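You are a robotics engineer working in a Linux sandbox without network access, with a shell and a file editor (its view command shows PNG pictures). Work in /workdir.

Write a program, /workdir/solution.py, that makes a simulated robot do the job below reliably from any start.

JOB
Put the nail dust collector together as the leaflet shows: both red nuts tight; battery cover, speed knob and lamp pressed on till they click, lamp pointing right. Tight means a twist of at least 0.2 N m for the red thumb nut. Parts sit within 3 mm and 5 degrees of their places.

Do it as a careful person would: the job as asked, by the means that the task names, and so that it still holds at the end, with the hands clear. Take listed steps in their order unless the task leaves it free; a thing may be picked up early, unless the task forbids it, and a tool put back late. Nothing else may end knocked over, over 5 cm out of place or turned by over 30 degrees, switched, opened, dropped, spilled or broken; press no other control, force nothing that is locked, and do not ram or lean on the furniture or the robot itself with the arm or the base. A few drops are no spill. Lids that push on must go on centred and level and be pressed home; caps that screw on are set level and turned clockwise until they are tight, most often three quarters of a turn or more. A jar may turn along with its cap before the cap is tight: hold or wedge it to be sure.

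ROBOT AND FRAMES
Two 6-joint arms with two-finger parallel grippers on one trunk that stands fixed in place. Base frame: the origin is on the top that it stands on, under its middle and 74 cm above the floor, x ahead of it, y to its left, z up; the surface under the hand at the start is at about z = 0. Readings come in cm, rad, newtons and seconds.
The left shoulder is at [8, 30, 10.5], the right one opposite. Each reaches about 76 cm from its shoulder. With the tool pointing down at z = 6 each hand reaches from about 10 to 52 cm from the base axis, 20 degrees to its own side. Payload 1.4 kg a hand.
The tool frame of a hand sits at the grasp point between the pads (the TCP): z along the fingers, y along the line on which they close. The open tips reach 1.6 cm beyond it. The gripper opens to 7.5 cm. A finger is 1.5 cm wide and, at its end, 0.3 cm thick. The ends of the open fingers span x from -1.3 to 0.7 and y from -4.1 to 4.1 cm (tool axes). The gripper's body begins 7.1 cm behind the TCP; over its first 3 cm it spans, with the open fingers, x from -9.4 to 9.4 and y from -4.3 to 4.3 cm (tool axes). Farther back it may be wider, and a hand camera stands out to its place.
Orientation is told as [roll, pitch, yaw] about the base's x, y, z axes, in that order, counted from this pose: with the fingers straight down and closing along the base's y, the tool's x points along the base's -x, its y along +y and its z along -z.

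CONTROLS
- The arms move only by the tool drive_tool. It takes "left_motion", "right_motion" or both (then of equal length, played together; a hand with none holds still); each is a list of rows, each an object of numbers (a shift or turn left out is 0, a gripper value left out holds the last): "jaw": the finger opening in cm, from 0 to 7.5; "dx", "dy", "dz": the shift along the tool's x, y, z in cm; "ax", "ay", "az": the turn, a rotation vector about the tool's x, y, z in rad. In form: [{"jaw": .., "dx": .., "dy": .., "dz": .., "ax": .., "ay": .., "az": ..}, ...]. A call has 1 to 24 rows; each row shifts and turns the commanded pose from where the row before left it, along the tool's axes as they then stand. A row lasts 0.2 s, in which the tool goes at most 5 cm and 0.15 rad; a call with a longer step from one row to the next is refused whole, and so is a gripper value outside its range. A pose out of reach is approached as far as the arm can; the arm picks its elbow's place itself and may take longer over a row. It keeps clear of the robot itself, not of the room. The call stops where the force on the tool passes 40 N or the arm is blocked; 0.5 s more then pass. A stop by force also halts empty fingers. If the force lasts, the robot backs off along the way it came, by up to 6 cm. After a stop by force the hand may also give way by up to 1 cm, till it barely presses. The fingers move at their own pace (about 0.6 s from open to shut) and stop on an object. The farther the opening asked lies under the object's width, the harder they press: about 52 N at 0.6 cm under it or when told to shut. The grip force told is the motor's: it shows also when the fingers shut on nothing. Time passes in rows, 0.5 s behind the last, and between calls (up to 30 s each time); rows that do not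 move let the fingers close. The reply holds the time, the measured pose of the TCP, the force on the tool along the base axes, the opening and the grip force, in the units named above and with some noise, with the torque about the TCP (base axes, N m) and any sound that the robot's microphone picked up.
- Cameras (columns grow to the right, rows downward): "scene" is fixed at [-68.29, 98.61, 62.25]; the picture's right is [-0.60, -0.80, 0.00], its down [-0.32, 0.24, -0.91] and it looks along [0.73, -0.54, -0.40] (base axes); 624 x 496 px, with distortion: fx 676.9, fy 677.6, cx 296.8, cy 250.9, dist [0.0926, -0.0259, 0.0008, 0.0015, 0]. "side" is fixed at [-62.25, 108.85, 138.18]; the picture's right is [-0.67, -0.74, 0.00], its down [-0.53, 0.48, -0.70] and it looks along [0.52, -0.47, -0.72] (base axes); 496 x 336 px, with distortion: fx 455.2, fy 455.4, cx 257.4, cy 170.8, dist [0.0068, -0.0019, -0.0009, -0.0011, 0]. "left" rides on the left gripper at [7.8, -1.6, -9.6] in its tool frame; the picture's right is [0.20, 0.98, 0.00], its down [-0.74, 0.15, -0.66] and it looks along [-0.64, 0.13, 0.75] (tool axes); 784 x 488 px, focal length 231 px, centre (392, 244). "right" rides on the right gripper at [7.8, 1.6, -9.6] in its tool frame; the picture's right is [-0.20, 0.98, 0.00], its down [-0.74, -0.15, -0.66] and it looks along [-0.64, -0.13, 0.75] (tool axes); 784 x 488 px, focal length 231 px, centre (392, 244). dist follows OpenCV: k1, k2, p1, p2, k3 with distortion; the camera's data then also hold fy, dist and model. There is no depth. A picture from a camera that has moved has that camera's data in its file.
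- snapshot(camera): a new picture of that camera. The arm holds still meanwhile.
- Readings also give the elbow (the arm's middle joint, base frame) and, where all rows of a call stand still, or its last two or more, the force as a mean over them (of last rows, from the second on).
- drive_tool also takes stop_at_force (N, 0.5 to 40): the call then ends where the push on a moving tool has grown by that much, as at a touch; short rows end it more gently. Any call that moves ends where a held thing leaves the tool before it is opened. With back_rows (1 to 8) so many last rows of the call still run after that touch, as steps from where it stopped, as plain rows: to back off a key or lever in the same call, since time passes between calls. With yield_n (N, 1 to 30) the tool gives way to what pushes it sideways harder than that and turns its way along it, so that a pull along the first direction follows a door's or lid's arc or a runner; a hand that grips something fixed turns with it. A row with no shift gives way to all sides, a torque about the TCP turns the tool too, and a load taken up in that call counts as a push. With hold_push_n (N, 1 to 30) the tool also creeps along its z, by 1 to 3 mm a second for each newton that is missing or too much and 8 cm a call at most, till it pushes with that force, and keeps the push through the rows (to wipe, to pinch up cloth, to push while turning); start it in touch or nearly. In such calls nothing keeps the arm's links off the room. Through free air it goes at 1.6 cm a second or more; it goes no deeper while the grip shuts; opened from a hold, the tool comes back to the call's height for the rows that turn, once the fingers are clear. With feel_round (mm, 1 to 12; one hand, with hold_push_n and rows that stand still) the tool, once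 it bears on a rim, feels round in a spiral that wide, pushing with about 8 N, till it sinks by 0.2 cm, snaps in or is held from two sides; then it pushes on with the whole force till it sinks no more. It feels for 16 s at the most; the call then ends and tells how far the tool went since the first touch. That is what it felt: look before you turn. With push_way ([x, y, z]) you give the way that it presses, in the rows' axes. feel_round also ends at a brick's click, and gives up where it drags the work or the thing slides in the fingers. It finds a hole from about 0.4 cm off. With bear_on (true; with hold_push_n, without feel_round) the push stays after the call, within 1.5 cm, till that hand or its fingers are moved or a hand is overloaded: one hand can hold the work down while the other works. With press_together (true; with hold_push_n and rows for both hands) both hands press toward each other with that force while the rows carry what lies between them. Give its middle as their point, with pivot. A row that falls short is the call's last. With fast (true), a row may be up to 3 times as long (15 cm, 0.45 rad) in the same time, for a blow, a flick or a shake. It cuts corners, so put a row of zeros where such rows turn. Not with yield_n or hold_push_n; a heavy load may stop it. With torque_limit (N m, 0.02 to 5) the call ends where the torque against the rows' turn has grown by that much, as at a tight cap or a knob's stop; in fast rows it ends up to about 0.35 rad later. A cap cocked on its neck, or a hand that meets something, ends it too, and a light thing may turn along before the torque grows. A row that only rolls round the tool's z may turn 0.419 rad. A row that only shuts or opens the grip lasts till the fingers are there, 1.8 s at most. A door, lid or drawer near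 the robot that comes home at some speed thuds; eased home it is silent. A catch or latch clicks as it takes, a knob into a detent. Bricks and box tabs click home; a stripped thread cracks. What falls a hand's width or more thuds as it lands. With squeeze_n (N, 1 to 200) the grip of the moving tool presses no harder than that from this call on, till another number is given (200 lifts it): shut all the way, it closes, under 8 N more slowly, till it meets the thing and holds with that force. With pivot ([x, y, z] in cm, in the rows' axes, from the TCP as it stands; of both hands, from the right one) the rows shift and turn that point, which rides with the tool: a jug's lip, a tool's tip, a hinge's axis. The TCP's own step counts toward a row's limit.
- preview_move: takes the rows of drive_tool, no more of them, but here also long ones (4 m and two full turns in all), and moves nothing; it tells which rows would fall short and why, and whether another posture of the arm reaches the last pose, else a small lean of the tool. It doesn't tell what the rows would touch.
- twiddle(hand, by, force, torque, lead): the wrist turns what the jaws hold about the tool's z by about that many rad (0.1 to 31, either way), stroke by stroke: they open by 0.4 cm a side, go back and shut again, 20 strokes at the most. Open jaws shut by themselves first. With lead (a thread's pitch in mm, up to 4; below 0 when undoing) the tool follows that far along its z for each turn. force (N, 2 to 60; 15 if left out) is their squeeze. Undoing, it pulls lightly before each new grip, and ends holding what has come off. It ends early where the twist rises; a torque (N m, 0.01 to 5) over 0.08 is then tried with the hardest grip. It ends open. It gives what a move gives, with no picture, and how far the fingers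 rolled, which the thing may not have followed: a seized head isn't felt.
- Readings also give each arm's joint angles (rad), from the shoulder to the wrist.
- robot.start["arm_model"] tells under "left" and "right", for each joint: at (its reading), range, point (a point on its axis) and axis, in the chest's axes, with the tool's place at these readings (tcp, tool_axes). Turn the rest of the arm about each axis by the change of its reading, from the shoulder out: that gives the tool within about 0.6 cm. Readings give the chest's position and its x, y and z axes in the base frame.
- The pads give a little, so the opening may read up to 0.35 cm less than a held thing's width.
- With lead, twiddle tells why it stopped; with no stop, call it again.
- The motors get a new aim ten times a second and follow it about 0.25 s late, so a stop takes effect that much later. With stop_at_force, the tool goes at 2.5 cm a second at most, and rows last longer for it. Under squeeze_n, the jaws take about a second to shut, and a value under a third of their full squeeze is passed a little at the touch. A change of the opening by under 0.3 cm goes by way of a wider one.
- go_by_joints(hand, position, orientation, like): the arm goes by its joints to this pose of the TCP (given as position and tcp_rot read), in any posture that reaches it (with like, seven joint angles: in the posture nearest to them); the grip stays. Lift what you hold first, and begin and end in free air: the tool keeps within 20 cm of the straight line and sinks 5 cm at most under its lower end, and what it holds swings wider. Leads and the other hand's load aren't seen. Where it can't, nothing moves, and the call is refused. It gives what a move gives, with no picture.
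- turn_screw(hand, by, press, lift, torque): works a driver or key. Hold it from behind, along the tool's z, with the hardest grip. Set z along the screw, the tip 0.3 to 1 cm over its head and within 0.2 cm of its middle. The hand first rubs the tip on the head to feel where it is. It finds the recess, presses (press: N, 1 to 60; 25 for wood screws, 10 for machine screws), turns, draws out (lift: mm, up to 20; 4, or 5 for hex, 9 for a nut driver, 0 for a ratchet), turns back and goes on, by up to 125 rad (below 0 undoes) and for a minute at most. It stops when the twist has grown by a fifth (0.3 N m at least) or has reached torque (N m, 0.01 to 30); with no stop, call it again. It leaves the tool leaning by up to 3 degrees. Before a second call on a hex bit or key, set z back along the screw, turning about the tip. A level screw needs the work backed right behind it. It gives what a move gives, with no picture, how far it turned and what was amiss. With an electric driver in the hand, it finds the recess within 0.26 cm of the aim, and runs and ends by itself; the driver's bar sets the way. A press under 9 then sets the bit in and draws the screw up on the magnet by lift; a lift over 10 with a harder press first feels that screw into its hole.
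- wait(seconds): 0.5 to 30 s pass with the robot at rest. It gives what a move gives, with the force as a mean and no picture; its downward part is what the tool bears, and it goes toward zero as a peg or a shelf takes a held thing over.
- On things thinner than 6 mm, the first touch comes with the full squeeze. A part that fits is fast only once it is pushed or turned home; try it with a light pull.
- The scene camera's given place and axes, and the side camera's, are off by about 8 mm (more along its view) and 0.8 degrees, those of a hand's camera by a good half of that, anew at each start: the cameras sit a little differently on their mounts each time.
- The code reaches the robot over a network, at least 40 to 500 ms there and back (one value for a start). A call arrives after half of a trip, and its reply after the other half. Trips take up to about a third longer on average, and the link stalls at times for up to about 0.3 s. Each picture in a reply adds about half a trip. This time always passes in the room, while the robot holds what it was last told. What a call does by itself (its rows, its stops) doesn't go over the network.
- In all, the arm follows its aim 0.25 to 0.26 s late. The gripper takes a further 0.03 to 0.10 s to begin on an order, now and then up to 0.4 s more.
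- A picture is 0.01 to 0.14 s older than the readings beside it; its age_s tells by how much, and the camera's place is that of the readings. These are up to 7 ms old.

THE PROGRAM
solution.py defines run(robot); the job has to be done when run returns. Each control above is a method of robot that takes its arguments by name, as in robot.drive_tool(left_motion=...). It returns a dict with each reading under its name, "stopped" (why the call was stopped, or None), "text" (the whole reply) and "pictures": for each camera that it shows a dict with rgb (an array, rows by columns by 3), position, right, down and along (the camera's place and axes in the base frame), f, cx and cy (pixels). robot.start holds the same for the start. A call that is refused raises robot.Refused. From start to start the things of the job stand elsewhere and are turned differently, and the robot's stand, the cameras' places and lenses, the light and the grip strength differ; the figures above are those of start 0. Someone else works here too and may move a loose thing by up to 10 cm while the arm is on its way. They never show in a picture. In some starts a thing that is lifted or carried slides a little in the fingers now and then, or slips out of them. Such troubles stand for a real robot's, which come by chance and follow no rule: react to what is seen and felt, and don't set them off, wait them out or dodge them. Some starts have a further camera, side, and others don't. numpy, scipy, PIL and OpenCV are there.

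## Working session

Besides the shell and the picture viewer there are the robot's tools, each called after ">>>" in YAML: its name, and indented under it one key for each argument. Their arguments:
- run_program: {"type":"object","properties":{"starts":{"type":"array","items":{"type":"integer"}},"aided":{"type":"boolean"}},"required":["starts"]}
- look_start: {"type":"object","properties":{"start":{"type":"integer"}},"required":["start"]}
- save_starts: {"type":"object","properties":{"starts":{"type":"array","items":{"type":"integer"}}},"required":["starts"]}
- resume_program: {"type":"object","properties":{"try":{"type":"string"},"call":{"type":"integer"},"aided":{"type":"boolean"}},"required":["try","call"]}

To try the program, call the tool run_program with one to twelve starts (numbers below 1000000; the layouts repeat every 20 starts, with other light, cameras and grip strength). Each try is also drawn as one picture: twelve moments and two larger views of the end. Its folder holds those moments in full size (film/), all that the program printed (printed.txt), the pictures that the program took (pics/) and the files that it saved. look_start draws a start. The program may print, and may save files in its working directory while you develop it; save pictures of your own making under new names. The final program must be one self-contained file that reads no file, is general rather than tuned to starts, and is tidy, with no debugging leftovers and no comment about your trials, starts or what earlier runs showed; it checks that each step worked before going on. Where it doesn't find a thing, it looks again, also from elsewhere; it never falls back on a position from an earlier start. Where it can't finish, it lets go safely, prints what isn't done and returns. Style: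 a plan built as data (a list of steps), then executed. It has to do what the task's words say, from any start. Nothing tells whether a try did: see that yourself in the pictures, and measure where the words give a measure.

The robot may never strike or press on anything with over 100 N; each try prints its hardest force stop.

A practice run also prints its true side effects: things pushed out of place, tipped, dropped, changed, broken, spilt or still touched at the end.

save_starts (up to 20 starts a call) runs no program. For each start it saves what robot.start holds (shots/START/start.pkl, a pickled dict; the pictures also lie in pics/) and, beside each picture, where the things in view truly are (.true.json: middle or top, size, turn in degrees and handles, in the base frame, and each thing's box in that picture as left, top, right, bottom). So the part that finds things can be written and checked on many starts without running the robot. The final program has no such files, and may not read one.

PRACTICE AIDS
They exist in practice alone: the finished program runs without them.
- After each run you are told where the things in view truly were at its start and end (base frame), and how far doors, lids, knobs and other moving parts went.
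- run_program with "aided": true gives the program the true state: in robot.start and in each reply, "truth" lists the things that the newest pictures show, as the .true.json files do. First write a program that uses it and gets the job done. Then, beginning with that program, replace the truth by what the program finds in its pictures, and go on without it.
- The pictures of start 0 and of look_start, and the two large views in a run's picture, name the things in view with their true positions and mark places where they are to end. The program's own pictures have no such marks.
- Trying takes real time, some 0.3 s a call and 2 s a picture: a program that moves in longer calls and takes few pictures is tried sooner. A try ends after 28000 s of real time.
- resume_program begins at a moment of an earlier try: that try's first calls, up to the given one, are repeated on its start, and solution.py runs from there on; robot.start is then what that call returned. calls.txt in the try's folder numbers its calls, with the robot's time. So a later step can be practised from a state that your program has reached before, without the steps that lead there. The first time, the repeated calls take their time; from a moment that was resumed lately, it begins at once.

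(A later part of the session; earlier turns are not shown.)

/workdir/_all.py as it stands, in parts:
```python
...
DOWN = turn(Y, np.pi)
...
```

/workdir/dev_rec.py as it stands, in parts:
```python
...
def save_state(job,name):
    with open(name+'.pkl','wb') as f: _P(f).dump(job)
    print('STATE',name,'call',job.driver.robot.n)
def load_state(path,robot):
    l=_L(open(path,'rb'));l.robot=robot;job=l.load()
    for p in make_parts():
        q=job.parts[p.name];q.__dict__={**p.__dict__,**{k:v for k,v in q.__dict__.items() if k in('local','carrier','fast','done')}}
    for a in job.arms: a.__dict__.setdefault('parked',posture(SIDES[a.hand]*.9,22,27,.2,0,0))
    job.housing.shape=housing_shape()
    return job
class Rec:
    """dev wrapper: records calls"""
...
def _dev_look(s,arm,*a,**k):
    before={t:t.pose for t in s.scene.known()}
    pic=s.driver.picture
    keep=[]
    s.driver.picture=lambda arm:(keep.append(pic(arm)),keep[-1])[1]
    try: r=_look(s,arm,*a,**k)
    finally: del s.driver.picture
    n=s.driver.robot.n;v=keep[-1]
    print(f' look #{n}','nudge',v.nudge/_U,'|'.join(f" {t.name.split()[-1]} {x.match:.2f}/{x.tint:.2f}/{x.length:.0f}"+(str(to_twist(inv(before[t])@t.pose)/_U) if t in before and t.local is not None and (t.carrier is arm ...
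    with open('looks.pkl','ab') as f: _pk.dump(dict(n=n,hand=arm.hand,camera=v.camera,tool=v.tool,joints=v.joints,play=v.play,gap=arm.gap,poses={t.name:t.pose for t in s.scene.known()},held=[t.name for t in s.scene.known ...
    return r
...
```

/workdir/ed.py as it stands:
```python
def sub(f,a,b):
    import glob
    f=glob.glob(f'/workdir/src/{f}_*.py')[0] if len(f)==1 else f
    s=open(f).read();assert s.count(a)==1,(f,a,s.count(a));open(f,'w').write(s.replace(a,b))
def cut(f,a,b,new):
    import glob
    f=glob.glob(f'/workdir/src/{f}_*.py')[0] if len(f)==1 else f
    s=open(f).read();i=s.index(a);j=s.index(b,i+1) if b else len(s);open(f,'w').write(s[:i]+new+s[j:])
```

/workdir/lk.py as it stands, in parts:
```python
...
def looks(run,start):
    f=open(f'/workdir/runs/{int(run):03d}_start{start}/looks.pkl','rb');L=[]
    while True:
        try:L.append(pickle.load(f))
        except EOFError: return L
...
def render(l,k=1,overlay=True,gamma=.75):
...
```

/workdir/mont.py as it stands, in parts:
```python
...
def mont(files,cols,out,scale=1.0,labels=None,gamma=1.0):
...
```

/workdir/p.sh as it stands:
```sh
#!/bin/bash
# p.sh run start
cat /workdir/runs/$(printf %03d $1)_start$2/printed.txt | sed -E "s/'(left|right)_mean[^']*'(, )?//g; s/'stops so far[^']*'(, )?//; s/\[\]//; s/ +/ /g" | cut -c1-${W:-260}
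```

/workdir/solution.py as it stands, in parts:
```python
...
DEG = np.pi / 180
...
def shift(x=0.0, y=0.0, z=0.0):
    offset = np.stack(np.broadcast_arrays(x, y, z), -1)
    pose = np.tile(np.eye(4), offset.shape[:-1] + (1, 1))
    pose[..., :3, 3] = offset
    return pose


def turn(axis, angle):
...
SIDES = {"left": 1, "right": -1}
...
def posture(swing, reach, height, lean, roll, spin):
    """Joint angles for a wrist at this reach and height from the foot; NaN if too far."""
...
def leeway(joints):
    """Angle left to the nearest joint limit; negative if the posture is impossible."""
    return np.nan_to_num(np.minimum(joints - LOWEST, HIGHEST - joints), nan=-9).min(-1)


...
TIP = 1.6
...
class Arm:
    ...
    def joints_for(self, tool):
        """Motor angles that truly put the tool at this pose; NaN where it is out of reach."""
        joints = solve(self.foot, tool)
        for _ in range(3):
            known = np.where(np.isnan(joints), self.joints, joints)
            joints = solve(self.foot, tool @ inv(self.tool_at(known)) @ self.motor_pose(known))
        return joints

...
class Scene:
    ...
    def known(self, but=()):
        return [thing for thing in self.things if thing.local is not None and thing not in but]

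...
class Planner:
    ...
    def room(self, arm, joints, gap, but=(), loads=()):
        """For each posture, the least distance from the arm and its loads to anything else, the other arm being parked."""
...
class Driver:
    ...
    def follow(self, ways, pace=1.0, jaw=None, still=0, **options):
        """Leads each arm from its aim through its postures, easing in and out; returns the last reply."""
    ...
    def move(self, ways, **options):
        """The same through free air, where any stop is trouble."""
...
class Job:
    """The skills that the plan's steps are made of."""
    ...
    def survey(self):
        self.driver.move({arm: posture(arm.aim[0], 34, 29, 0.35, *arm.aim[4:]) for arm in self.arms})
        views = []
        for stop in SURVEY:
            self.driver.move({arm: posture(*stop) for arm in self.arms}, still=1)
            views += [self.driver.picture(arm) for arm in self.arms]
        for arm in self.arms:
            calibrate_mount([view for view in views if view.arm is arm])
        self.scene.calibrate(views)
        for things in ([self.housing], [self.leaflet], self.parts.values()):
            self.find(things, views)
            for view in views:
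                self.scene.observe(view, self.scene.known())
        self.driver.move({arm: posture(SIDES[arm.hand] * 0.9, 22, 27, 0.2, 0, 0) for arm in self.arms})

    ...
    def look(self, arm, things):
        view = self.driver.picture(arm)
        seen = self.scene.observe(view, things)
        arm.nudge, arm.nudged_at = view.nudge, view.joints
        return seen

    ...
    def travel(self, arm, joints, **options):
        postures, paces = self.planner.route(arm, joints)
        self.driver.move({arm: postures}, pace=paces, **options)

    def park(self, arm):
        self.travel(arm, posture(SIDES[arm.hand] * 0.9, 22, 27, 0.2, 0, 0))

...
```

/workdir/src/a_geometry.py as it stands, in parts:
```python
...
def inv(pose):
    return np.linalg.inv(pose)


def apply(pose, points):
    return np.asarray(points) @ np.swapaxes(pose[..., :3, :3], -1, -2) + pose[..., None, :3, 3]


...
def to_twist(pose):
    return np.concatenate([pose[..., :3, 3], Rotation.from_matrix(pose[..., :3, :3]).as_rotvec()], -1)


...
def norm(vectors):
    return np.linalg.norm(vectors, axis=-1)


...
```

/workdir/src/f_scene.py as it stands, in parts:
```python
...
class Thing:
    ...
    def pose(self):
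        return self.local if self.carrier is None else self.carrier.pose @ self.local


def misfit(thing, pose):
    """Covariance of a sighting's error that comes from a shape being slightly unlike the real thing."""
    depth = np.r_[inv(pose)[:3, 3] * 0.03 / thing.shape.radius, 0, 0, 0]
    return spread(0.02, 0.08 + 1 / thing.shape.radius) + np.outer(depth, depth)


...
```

```bash
cd /workdir && ./p.sh 16 10 | head -9 | cut -c1-200; python lk.py 15 10 -93,-97,-101,-105,-109,-113 5 340 215 445 305; cp v/a.png v/b.png;  python -c "
from lk import *
L=looks(16,10);print([l['n'] for l in L]);cv2.imwrite('v/a.png',render(L[0],1.5,False))
for l in looks(15,10):
    if l['held']: print(l['n'],to_twist(inv(l['tool']@DOWN)@l['poses']['second nut'])[:3],[(t['centre'],t['tilt']) for t in l['truth'] if 'nut' in t['name'] and t['centre'][2]>2])
"
```

```text
[ 0 0 0 0 0 0 0 0 0 0 0 1 1 1 1 0 0 0 0 0 0 0 0 0 0 1 1 1 1 1 1 1 1 1 1 1 1 1 1 1 1 1 1 1 1 1 1 1 1 1 1 1 1 1 1 1 1 0 0 0 0] 1.568479905877887 1.151806631148033
 #114 t154.1 r [ 25.30 -23.55 6.60] F [-2.8, -2.2, 1.2] [0.01, -0.02, 0.01] g 2.46 51.7 
 TURN lag 0.5 h 1.18 [-0.02 0.00] Tz 0.01 [-2.80 -2.20 1.20] [([25.3, -24.2, 5.3], 150.0, [4.5, 6.1]), ([26.4, -17.9, 4.8], -76.0)]
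 #115 t155.8 r [ 25.41 -23.65 6.62] F [-3.2, 0.2, 1.8] [0.0, 0.01, 0.09] g 2.46 51.1 
 TURN lag 0.2 h 1.17 [ 0.01 0.08] Tz 0.09 [-3.20 0.20 1.80] [([25.4, -24.1, 5.3], 138.0, [4.5, 6.1]), ([26.4, -17.9, 4.8], -76.0)]
 #116 t156.7 r [ 25.38 -23.60 6.64] F [-1.1, -0.6, -0.6] [0.03, 0.01, 0.05] g 2.46 50.9 
 #117 t157.7 r [ 25.42 -23.64 6.64] F [1.1, 0.8, -0.4] [-0.02, 0.01, 0.0] g 3.47 0.1 
 #118 t163.2 r [ 25.24 -22.81 7.29] F [2.3, 3.1, 2.3] [0.02, 0.07, -0.05] g 3.47 0.3 
 #119 t164.2 r [ 25.13 -22.86 7.16] F [-1.5, -0.9, -1.6] [-0.04, 0.08, -0.04] g 3.47 0.1 
[124, 143, 163, 183, 202, 221, 240, 294, 352, 421]
86 [ 0.20 -0.03 -2.13] []
89 [ 0.21 -0.01 -2.15] [([25.5, -24.3, 6.9], 1)]
93 [ 0.21 -0.01 -2.14] [([25.1, -24.4, 5.4], 0)]
97 [ 0.21 -0.01 -2.15] [([25.2, -24.3, 5.3], 1)]
101 [ 0.21 -0.00 -2.14] [([25.2, -24.3, 5.3], 1)]
105 [ 0.21 -0.00 -2.14] [([25.2, -24.3, 5.3], 1)]
109 [ 0.21 -0.00 -2.14] [([25.2, -24.3, 5.3], 1)]
113 [ 0.21 -0.01 -2.14] [([25.2, -24.3, 5.3], 1)]
```

View /workdir/v/b.png

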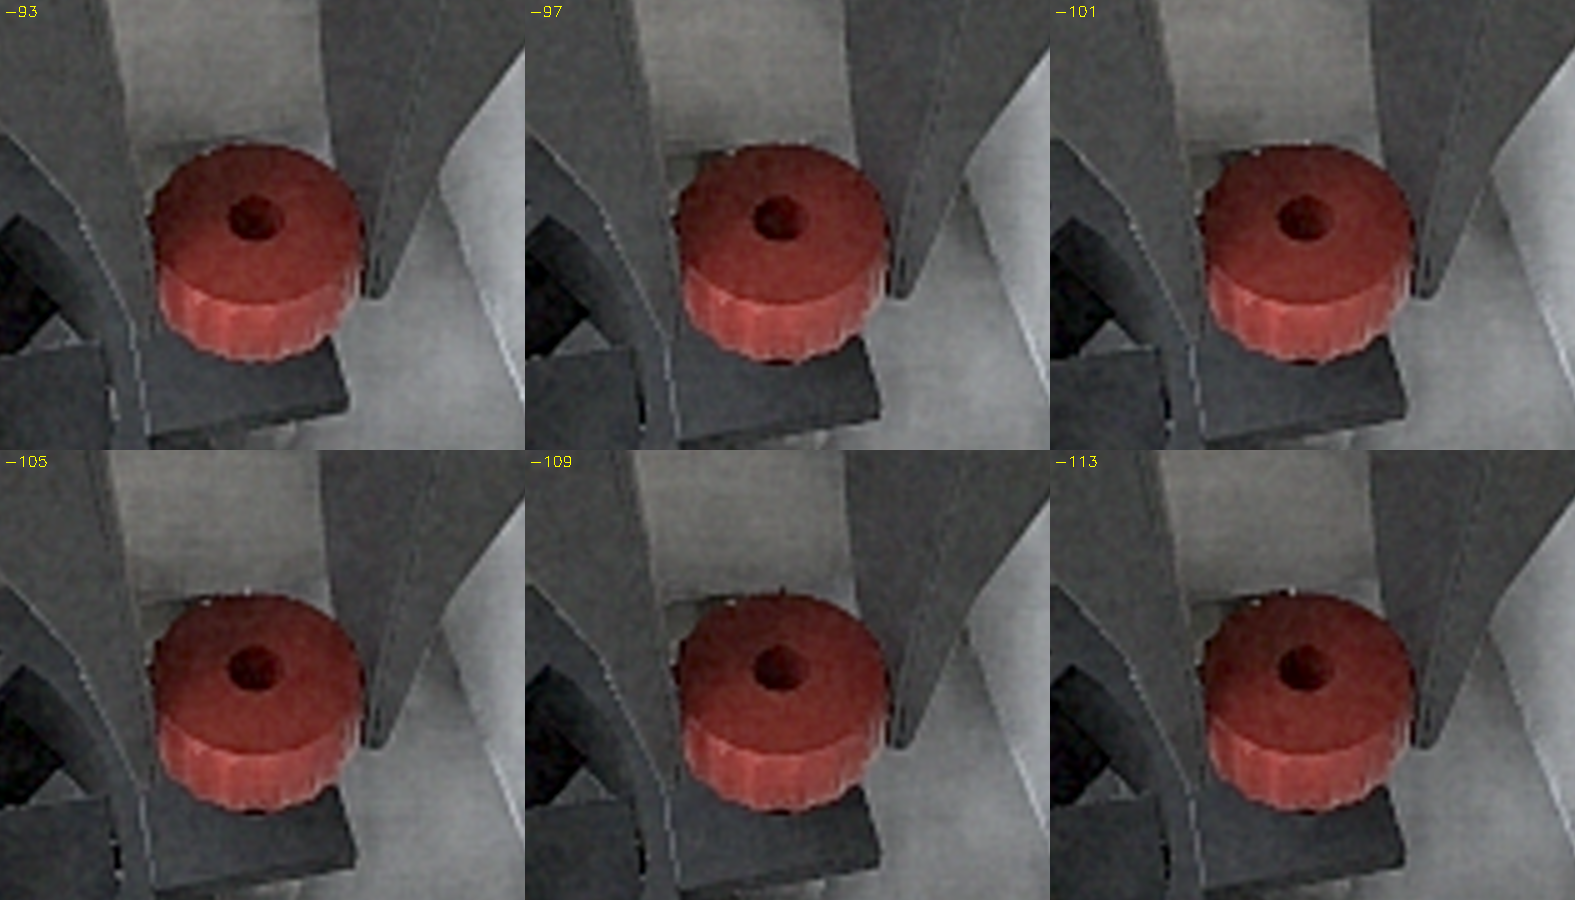

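View /workdir/v/a.png

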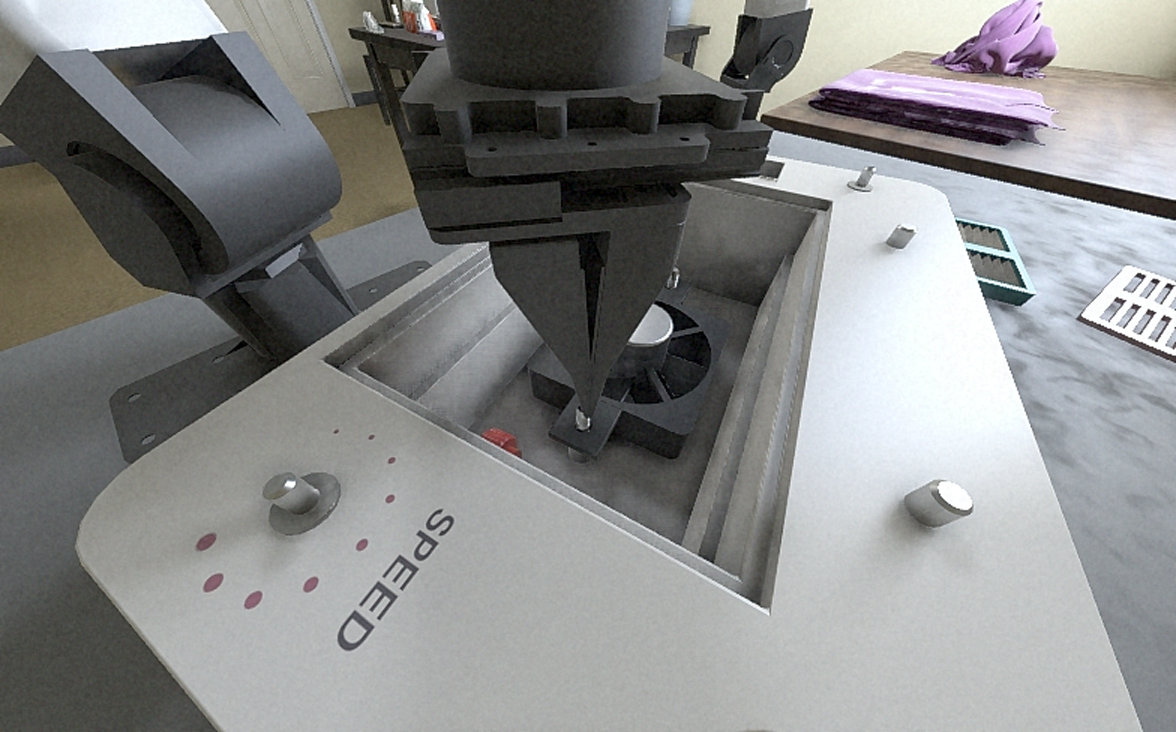

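```bash
cd /workdir && sed -i 's/inv(pose)\[:3, 3\] \* 0.03 \/ thing/inv(pose)[:3, 3] * 0.08 \/ thing/' src/f_scene.py && cat > x6.py <<'E'
def run(robot):
    R=Rec(robot);job=load_state('/workdir/runs/015_start10/nuton.pkl',R);R.n=113
    part=job.parts['second nut'];arm=part.carrier;D=job.driver;place=job.place
    def tr(): return [(t['centre'],t['yaw'],t['foot_top_z']) for t in R.truth if 'nut' in t['name'] and t['centre'][2]>2]
    bias=np.zeros(2);h=1.0
    for k,tg in enumerate([(0,y) for y in (0,.05,.1,.15,.2,.25,.3)]+[(x,.15) for x in (-.2,-.15,-.1,-.05,0,.05,.1,.15,.2,0,0)]):
        at=lambda z:arm.joints_for(job.housing.pose@shift(*(bias+tg),z)@place@inv(part.local))
        D.follow({arm:[at(1.45)]},pace=.4);D.follow({arm:[at(1.1),at(.5)]},pace=.08)
        job.look(arm,[job.housing]);e=(inv(job.housing.pose@part.seat)@part.pose)[:3,3];bias+=.5*(tg-e[:2]);print('PECK',k,tg,e,arm.force,tr())
    save_state(job,'peck');print(' '*2500)
E
cat src/*.py dev_rec.py xl.py x6.py > solution.py
```

```text
(no output)
```

>>> resume_program:
  try: "015_start10"
  call: 113
  aided: true

```text
start 10: the program ran to its end; ended at 209 s after 54 calls; force stops 0; side effects: dc nut1 is still touched; picture: runs/017_start10/film.png
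truly, at the start (base frame, cm): dust collector housing middle [26.4, -17.9, 4.8], turned -76.0 degrees; fan unit middle [22.1, -44.1, 2.0], turned 178.0 degrees; pleated filter middle [31.1, 12.6, 1.3], turned -168.0 degrees; metal grille middle [57.5, 13.1, 0.9], turned 165.0 degrees; battery pack middle [21.6, -67.6, 1.2], turned 177.0 degrees; dust brush middle [52.3, -65.6, 3.4], turned -10.0 degrees; wrist rest middle [57.0, -55.0, 1.7], turned -17.0 degrees; red thumb nut middle [31.4, -55.0, 0.8], turned 51.0 degrees; red thumb nut middle [47.9, -25.7, 0.8], turned -137.0 degrees; battery cover middle [39.5, -59.5, 0.9], turned -62.0 degrees; speed knob middle [7.4, -47.6, 0.9], turned -156.0 degrees; clip-on lamp middle [24.4, -58.2, 4.9], turned 88.0 degrees
truly, at the end (base frame, cm): dust collector housing middle [26.3, -17.9, 4.8], turned -77.0 degrees; fan unit middle [23.8, -18.4, 2.9], turned -77.0 degrees; pleated filter middle [31.1, 12.6, 1.3], turned -168.0 degrees; metal grille middle [57.5, 13.1, 0.9], turned 165.0 degrees; battery pack middle [21.6, -67.6, 1.2], turned 177.0 degrees; dust brush middle [52.3, -65.6, 3.4], turned -10.0 degrees; wrist rest middle [57.0, -55.0, 1.7], turned -17.0 degrees; red thumb nut middle [31.4, -55.0, 0.8], turned 51.0 degrees; red thumb nut middle [25.2, -24.3, 4.9], turned 160.0 degrees; battery cover middle [39.5, -59.5, 0.9], turned -62.0 degrees; speed knob middle [7.4, -47.6, 0.9], turned -156.0 degrees; clip-on lamp middle [24.4, -58.2, 4.9], turned 88.0 degrees; folded purple t-shirt middle [26.6, 72.3, 0.9], turned -91.0 degrees; dust collector leaflet middle [62.1, -20.0, 13.3], turned -90.0 degrees
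```

```bash
cd /workdir && ./p.sh 17 10 | grep -E "PECK|STATE|'" | cut -c1-170 | head -50
```

```text
PECK 0 (0, 0) [ 0.11 0.15 0.54] [ 0.80 0.70 1.00] [([25.3, -24.3, 4.8], 161.0, [4.0, 5.6])]
PECK 1 (0, 0.05) [ 0.03 0.21 0.61] [ 0.90 -0.90 0.50] [([25.4, -24.3, 4.9], 161.0, [4.0, 5.7])]
PECK 2 (0, 0.1) [ 0.10 0.15 0.53] [ 3.10 0.90 0.50] [([25.3, -24.3, 4.8], 162.0, [4.0, 5.6])]
PECK 3 (0, 0.15) [ 0.09 0.21 0.52] [ 0.40 -0.50 0.50] [([25.4, -24.3, 4.8], 161.0, [4.0, 5.6])]
PECK 4 (0, 0.2) [ 0.07 0.23 0.67] [-0.20 0.00 1.10] [([25.4, -24.3, 4.9], 161.0, [4.1, 5.8])]
PECK 5 (0, 0.25) [ 0.10 0.20 0.61] [-0.20 -0.80 0.40] [([25.4, -24.3, 4.9], 161.0, [4.0, 5.7])]
PECK 6 (0, 0.3) [ 0.04 0.17 0.67] [ 0.70 -2.20 0.80] [([25.3, -24.2, 4.9], 161.0, [4.1, 5.8])]
PECK 7 (-0.2, 0.15) [-0.28 0.09 1.01] [ 2.20 0.80 7.30] [([25.2, -24.0, 5.3], 161.0, [4.4, 6.1])]
PECK 8 (-0.15, 0.15) [-0.22 0.20 1.01] [ 1.80 0.90 5.80] [([25.3, -24.0, 5.3], 162.0, [4.4, 6.1])]
PECK 9 (-0.1, 0.15) [-0.18 0.18 1.01] [ 0.00 1.20 5.50] [([25.3, -24.0, 5.3], 161.0, [4.5, 6.1])]
PECK 10 (-0.05, 0.15) [-0.12 0.17 1.01] [ 1.20 0.50 6.70] [([25.3, -24.1, 5.3], 161.0, [4.5, 6.1])]
PECK 11 (0, 0.15) [ 0.03 0.18 0.94] [-0.10 0.80 3.70] [([25.3, -24.2, 5.2], 161.0, [4.4, 6.1])]
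PECK 12 (0.05, 0.15) [ 0.11 0.19 0.55] [-0.70 0.50 1.10] [([25.4, -24.3, 4.8], 161.0, [4.0, 5.7])]
PECK 13 (0.1, 0.15) [ 0.11 0.17 0.48] [ 1.60 -1.40 1.40] [([25.2, -24.3, 4.7], 161.0, [3.9, 5.5])]
PECK 14 (0.15, 0.15) [ 0.05 0.15 0.55] [ 0.00 0.00 0.20] [([25.2, -24.3, 4.8], 161.0, [4.0, 5.6])]
PECK 15 (0.2, 0.15) [ 0.30 0.15 1.01] [-1.10 -0.40 5.50] [([25.2, -24.5, 5.3], 161.0, [4.5, 6.1])]
PECK 16 (0, 0.15) [ 0.04 0.15 0.96] [ 0.20 -0.40 3.80] [([25.2, -24.2, 5.2], 160.0, [4.4, 6.0])]
PECK 17 (0, 0.15) [ 0.11 0.17 0.61] [ 0.10 -0.20 1.30] [([25.2, -24.3, 4.9], 160.0, [4.1, 5.7])]
STATE peck call 167
```

```bash
cd /workdir && sed -i "s/dict(n=n,hand=arm.hand,/dict(n=n,f=v.focal,balls=v.balls,hand=arm.hand,/" dev_rec.py && python - <<'E'
from ed import *
sub('k',"self.driver.move({arm: posture(SIDES[arm.hand] * 0.9, 22, 27, 0.2, 0, 0) for arm in self.arms})","self.driver.move({arm: arm.parked for arm in self.arms})")
sub('k',"self.travel(arm, posture(SIDES[arm.hand] * 0.9, 22, 27, 0.2, 0, 0))","self.travel(arm, arm.parked)")
E
cat > x7.py <<'E'
def run(robot):
    R=Rec(robot);job=Job(R);job.survey();save_state(job,'survey');pl=job.planner;rg=np.random.default_rng(int(robot.start['left_position'][0]*100))
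    H=job.housing.pose
    spots=[(H@shift(*p),4) for p in [(-5.93,-2.48,5.6),(5.93,-2.48,5.6),(0,-2.48,9),(-13.65,-2.48,10.3),(13.65,-5.44,10.3),(-13.65,5.55,11.5),(13.65,4.95,12.5),(0,7.1,10.3)]]
    spots+=[(p.pose@shift(z=p.grip_height+.6),3) for p in job.parts.values() if p.local is not None and p.name!='lamp']
    for arm in job.arms:
        rest=[]
        for P,n in spots:
            T=np.array([P@turn(Z,a)@turn(Y,-t*DEG)@DOWN@shift(.15,0,-TIP) for a in np.arange(24)*15*DEG for t in (0,12)]);Q=arm.joints_for(T);Q=Q[leeway(Q)>.1]
            if len(Q): Q=Q[pl.room(arm,Q,7.5)>.6]
            if len(Q)<3: rest.append((P,n));continue
            Q=Q[Q[:,5].argsort()]
            for q in Q[np.linspace(0,len(Q)-1,n).astype(int)]:
                try: job.travel(arm,q,still=1);job.look(arm,job.scene.known([job.leaflet]))
                except Trouble as e: print('TROUBLE',e)
        job.park(arm);spots=rest
    print('cpu',_tm.process_time(),' '*2500)
E
cat src/*.py dev_rec.py xl.py x7.py > solution.py
```

```text
(no output)
```

>>> run_program:
  starts: [3,11,14,18,30]
  aided: true

```text
start 3: the program ran to its end; ended at 482 s after 185 calls; force stops 0; side effects: none; picture: runs/018_start3/film.png
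truly, at the start (base frame, cm): dust collector housing middle [24.7, 5.4, 4.8], turned 176.0 degrees; fan unit middle [17.5, -19.1, 2.0], turned -10.0 degrees; pleated filter middle [22.7, 28.8, 1.3], turned -1.0 degrees; metal grille middle [48.7, 53.0, 0.9], turned 135.0 degrees; battery pack middle [23.6, -32.1, 1.2], turned -3.0 degrees; dust brush middle [46.1, -25.7, 3.4], turned -85.0 degrees; wrist rest middle [55.2, -21.2, 1.7], turned 90.0 degrees; red thumb nut middle [38.0, -12.0, 0.8], turned -60.0 degrees; red thumb nut middle [29.9, -21.5, 0.8], turned 161.0 degrees; battery cover middle [38.3, -27.3, 0.9], turned -81.0 degrees; speed knob middle [40.2, -20.1, 0.9], turned 52.0 degrees; clip-on lamp middle [37.6, -42.0, 4.9], turned 157.0 degrees; dust collector leaflet middle [61.0, 14.8, 13.3], turned -92.0 degrees
truly, at the end (base frame, cm): dust collector housing middle [24.7, 5.4, 4.8], turned 176.0 degrees; fan unit middle [17.5, -19.1, 2.0], turned -10.0 degrees; pleated filter middle [22.7, 28.8, 1.3], turned -1.0 degrees; metal grille middle [48.7, 53.0, 0.9], turned 135.0 degrees; battery pack middle [23.6, -32.1, 1.2], turned -3.0 degrees; dust brush middle [46.1, -25.7, 3.4], turned -85.0 degrees; wrist rest middle [55.2, -21.2, 1.7], turned 90.0 degrees; red thumb nut middle [38.0, -12.0, 0.8], turned -60.0 degrees; red thumb nut middle [29.9, -21.5, 0.8], turned 161.0 degrees; battery cover middle [38.3, -27.3, 0.9], turned -81.0 degrees; speed knob middle [40.2, -20.1, 0.9], turned 52.0 degrees; clip-on lamp middle [37.6, -42.0, 4.9], turned 157.0 degrees; sealed teal polish bottle middle [-17.4, -49.3, 3.6], turned -169.0 degrees; sealed white polish bottle middle [-17.4, -56.3, 2.9], turned -158.0 degrees; sealed red polish bottle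 middle [-17.4, -42.3, 3.6], turned -180.0 degrees

start 11: the program ran to its end; ended at 468 s after 187 calls; force stops 0; side effects: none; picture: runs/018_start11/film.png
truly, at the start (base frame, cm): dust collector housing middle [36.3, -7.2, 4.8], turned -95.0 degrees; fan unit middle [22.0, -34.5, 2.0], turned 13.0 degrees; pleated filter middle [26.5, 31.8, 1.3], turned -100.0 degrees; metal grille middle [56.6, 24.6, 0.9], turned -180.0 degrees; battery pack middle [59.0, -50.4, 1.2], turned -135.0 degrees; dust brush middle [35.8, -31.6, 3.4], turned -78.0 degrees; wrist rest middle [48.7, -39.2, 1.7], turned -91.0 degrees; red thumb nut middle [16.2, -15.7, 0.8], turned -14.0 degrees; red thumb nut middle [27.5, -60.6, 0.8], turned 177.0 degrees; battery cover middle [28.2, -49.5, 0.9], turned -67.0 degrees; speed knob middle [41.8, -38.1, 0.9], turned -79.0 degrees; clip-on lamp middle [39.6, -53.7, 4.9], turned 78.0 degrees; dust collector leaflet middle [63.0, -8.2, 13.3], turned -91.0 degrees
truly, at the end (base frame, cm): dust collector housing middle [36.3, -7.2, 4.8], turned -95.0 degrees; fan unit middle [22.0, -34.5, 2.0], turned 13.0 degrees; pleated filter middle [26.5, 31.8, 1.3], turned -100.0 degrees; metal grille middle [56.6, 24.6, 0.9], turned -180.0 degrees; battery pack middle [59.0, -50.4, 1.2], turned -135.0 degrees; dust brush middle [35.8, -31.6, 3.4], turned -78.0 degrees; wrist rest middle [48.7, -39.2, 1.7], turned -91.0 degrees; red thumb nut middle [16.2, -15.7, 0.8], turned -14.0 degrees; red thumb nut middle [27.5, -60.6, 0.8], turned 177.0 degrees; battery cover middle [28.2, -49.5, 0.9], turned -67.0 degrees; speed knob middle [41.8, -38.1, 0.9], turned -79.0 degrees; clip-on lamp middle [39.6, -53.7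, 4.9], turned 78.0 degrees

start 14: the program ran to its end; ended at 451 s after 171 calls; force stops 0; side effects: none; picture: runs/018_start14/film.png
truly, at the start (base frame, cm): dust collector housing middle [23.9, 12.5, 4.8], turned 89.0 degrees; fan unit middle [16.4, -11.9, 2.0], turned 175.0 degrees; pleated filter middle [22.9, 44.1, 1.3], turned -29.0 degrees; metal grille middle [49.2, 57.4, 0.9], turned 180.0 degrees; battery pack middle [18.2, -23.5, 1.2], turned -149.0 degrees; dust brush middle [39.2, 16.0, 3.4], turned -153.0 degrees; wrist rest middle [55.1, -14.4, 1.7], turned -99.0 degrees; red thumb nut middle [40.6, 24.6, 0.8], turned -178.0 degrees; red thumb nut middle [46.2, 28.1, 0.8], turned 59.0 degrees; battery cover middle [34.8, -14.7, 0.9], turned -108.0 degrees; speed knob middle [46.7, -6.2, 0.9], turned 163.0 degrees; clip-on lamp middle [46.2, -19.9, 4.9], turned -105.0 degrees; dust collector leaflet middle [62.1, 20.0, 13.3], turned -90.0 degrees
truly, at the end (base frame, cm): dust collector housing middle [23.9, 12.5, 4.8], turned 89.0 degrees; fan unit middle [16.4, -11.9, 2.0], turned 175.0 degrees; pleated filter middle [22.9, 44.1, 1.3], turned -29.0 degrees; metal grille middle [49.2, 57.4, 0.9], turned 180.0 degrees; battery pack middle [18.2, -23.5, 1.2], turned -149.0 degrees; dust brush middle [39.2, 16.0, 3.4], turned -153.0 degrees; wrist rest middle [55.1, -14.4, 1.7], turned -99.0 degrees; red thumb nut middle [40.6, 24.6, 0.8], turned -178.0 degrees; red thumb nut middle [46.2, 28.1, 0.8], turned 59.0 degrees; battery cover middle [34.8, -14.7, 0.9], turned -108.0 degrees; speed knob middle [46.7, -6.2, 0.9], turned 163.0 degrees; clip-on lamp middle [46.2, -19.9, 4.9], turned -105.0 degrees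; sealed white polish bottle middle [-17.4, -46.3, 2.9], turned -158.0 degrees; sealed teal polish bottle middle [-17.4, -39.3, 3.6], turned -169.0 degrees; sealed red polish bottle middle [-17.4, -32.3, 3.6], turned -180.0 degrees

start 18: the program ran to its end; ended at 477 s after 182 calls; force stops 0; side effects: none; picture: runs/018_start18/film.png
truly, at the start (base frame, cm): dust collector housing middle [27.5, 0.3, 4.8], turned 160.0 degrees; fan unit middle [19.6, -27.4, 2.0], turned -104.0 degrees; pleated filter middle [24.8, 26.8, 1.3], turned -163.0 degrees; metal grille middle [51.2, 34.0, 0.9], turned -8.0 degrees; battery pack middle [17.0, -42.9, 1.2], turned 100.0 degrees; dust brush middle [33.6, -26.0, 3.4], turned -28.0 degrees; wrist rest middle [59.0, -36.7, 1.7], turned -121.0 degrees; red thumb nut middle [34.9, -48.0, 0.8], turned -50.0 degrees; red thumb nut middle [45.7, -23.2, 0.8], turned -1.0 degrees; battery cover middle [43.0, -39.7, 0.9], turned 100.0 degrees; speed knob middle [30.2, -35.9, 0.9], turned 21.0 degrees; clip-on lamp middle [44.0, -53.7, 4.9], turned -99.0 degrees; dust collector leaflet middle [61.5, -0.3, 13.3], turned -93.0 degrees; sealed red polish bottle middle [-17.4, -52.3, 3.6], turned -180.0 degrees; sealed teal polish bottle middle [-17.4, -59.3, 3.6], turned -169.0 degrees
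truly, at the end (base frame, cm): dust collector housing middle [27.5, 0.3, 4.8], turned 160.0 degrees; fan unit middle [19.6, -27.4, 2.0], turned -104.0 degrees; pleated filter middle [24.8, 26.8, 1.3], turned -163.0 degrees; metal grille middle [51.2, 34.0, 0.9], turned -8.0 degrees; battery pack middle [17.0, -42.9, 1.2], turned 100.0 degrees; dust brush middle [33.6, -26.0, 3.4], turned -28.0 degrees; wrist rest middle [59.0, -36.7, 1.7], turned -121.0 degrees; red thumb nut middle [34.9, -48.0, 0.8], turned -50.0 degrees; red thumb nut middle [45.7, -23.2, 0.8], turned -1.0 degrees; battery cover middle [43.0, -39.7, 0.9], turned 100.0 degrees; speed knob middle [30.2, -35.9, 0.9], turned 21.0 degrees; clip-on lamp middle [44.0, -53.7, 4.9], turned -99.0 degrees; sealed red polish bottle middle [-17.4, -52.3, 3.6], turned -180.0 degrees; sealed teal polish bottle middle [-17.4, -59.3, 3.6], turned -169.0 degrees

start 30: the program ran to its end; ended at 392 s after 168 calls; force stops 0; side effects: none; picture: runs/018_start30/film.png
truly, at the start (base frame, cm): dust collector housing middle [26.4, -17.9, 4.8], turned -76.0 degrees; fan unit middle [22.1, -44.1, 2.0], turned 178.0 degrees; pleated filter middle [31.1, 12.6, 1.3], turned -168.0 degrees; metal grille middle [57.5, 13.1, 0.9], turned 165.0 degrees; battery pack middle [21.6, -67.6, 1.2], turned 177.0 degrees; dust brush middle [52.3, -65.6, 3.4], turned -10.0 degrees; wrist rest middle [57.0, -55.0, 1.7], turned -17.0 degrees; red thumb nut middle [31.4, -55.0, 0.8], turned 51.0 degrees; red thumb nut middle [47.9, -25.7, 0.8], turned -137.0 degrees; battery cover middle [39.5, -59.5, 0.9], turned -62.0 degrees; speed knob middle [7.4, -47.6, 0.9], turned -156.0 degrees; clip-on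 lamp middle [24.4, -58.2, 4.9], turned 88.0 degrees
truly, at the end (base frame, cm): dust collector housing middle [26.4, -17.9, 4.8], turned -76.0 degrees; fan unit middle [22.1, -44.1, 2.0], turned 178.0 degrees; pleated filter middle [31.1, 12.6, 1.3], turned -168.0 degrees; metal grille middle [57.5, 13.1, 0.9], turned 165.0 degrees; battery pack middle [21.6, -67.6, 1.2], turned 177.0 degrees; dust brush middle [52.3, -65.6, 3.4], turned -10.0 degrees; wrist rest middle [57.0, -55.0, 1.7], turned -17.0 degrees; red thumb nut middle [31.4, -55.0, 0.8], turned 51.0 degrees; red thumb nut middle [47.9, -25.7, 0.8], turned -137.0 degrees; battery cover middle [39.5, -59.5, 0.9], turned -62.0 degrees; speed knob middle [7.4, -47.6, 0.9], turned -156.0 degrees; clip-on lamp middle [24.4, -58.2, 4.9], turned 88.0 degrees; folded purple t-shirt middle [26.6, 72.3, 0.9], turned -91.0 degrees
```

```bash
cd /workdir; for s in 3 11 14 18 30; do ./p.sh 18 $s | grep -c look;  ./p.sh 18 $s | grep -E "TROUBLE|cpu|stopped" | cut -c1-170; done
```

```text
59
cpu 76.684400839 
59
cpu 72.446237518 
53
cpu 71.305228658 
59
cpu 72.793943199 
53
cpu 67.97301995 
```

```bash
cd /workdir && cat > crop.py <<'E'
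# crop.py run starts thing x y z half k count
from lk import *
def crops(run,starts,name,p,half,k,count,over=(1,0),maxd=17):
    out=[]
    for s in starts:
        for l in looks(run,s):
            if name not in l['poses']: continue
            c=apply(inv(l['camera'])@l['poses'][name],[p])[0];u=np.array([783,487])-(c[:2]/c[2]*l.get('f',230.6)+[391.5,243.5])
            if c[2]>2 and norm(c)<maxd and half<u[0]<783-half and 215<u[1]<487-half: out.append((l,u))
    ims=[]
    for i in np.linspace(0,len(out)-1,count).astype(int):
        l,u=out[i];x,y=((u-half)*k).astype(int)
        for o in over: ims.append(render(l,k,o)[y:y+int(2*half*k),x:x+int(2*half*k)])
    return ims
E
python - <<'E'
from crop import *
S=[3,11,30];ims=[]
for p,h,k in (((5.93,-2.48,3.8),25,8),((13.65,-5.44,9),33,6),((-13.65,5.55,9),33,6),((-13.65,-2.48,8.6),100,2)): ims+=crops(18,S,'housing',p,h,k,4,(1,))
mont(ims,4,'v/a.png')
E
```

```text
(no output)
```

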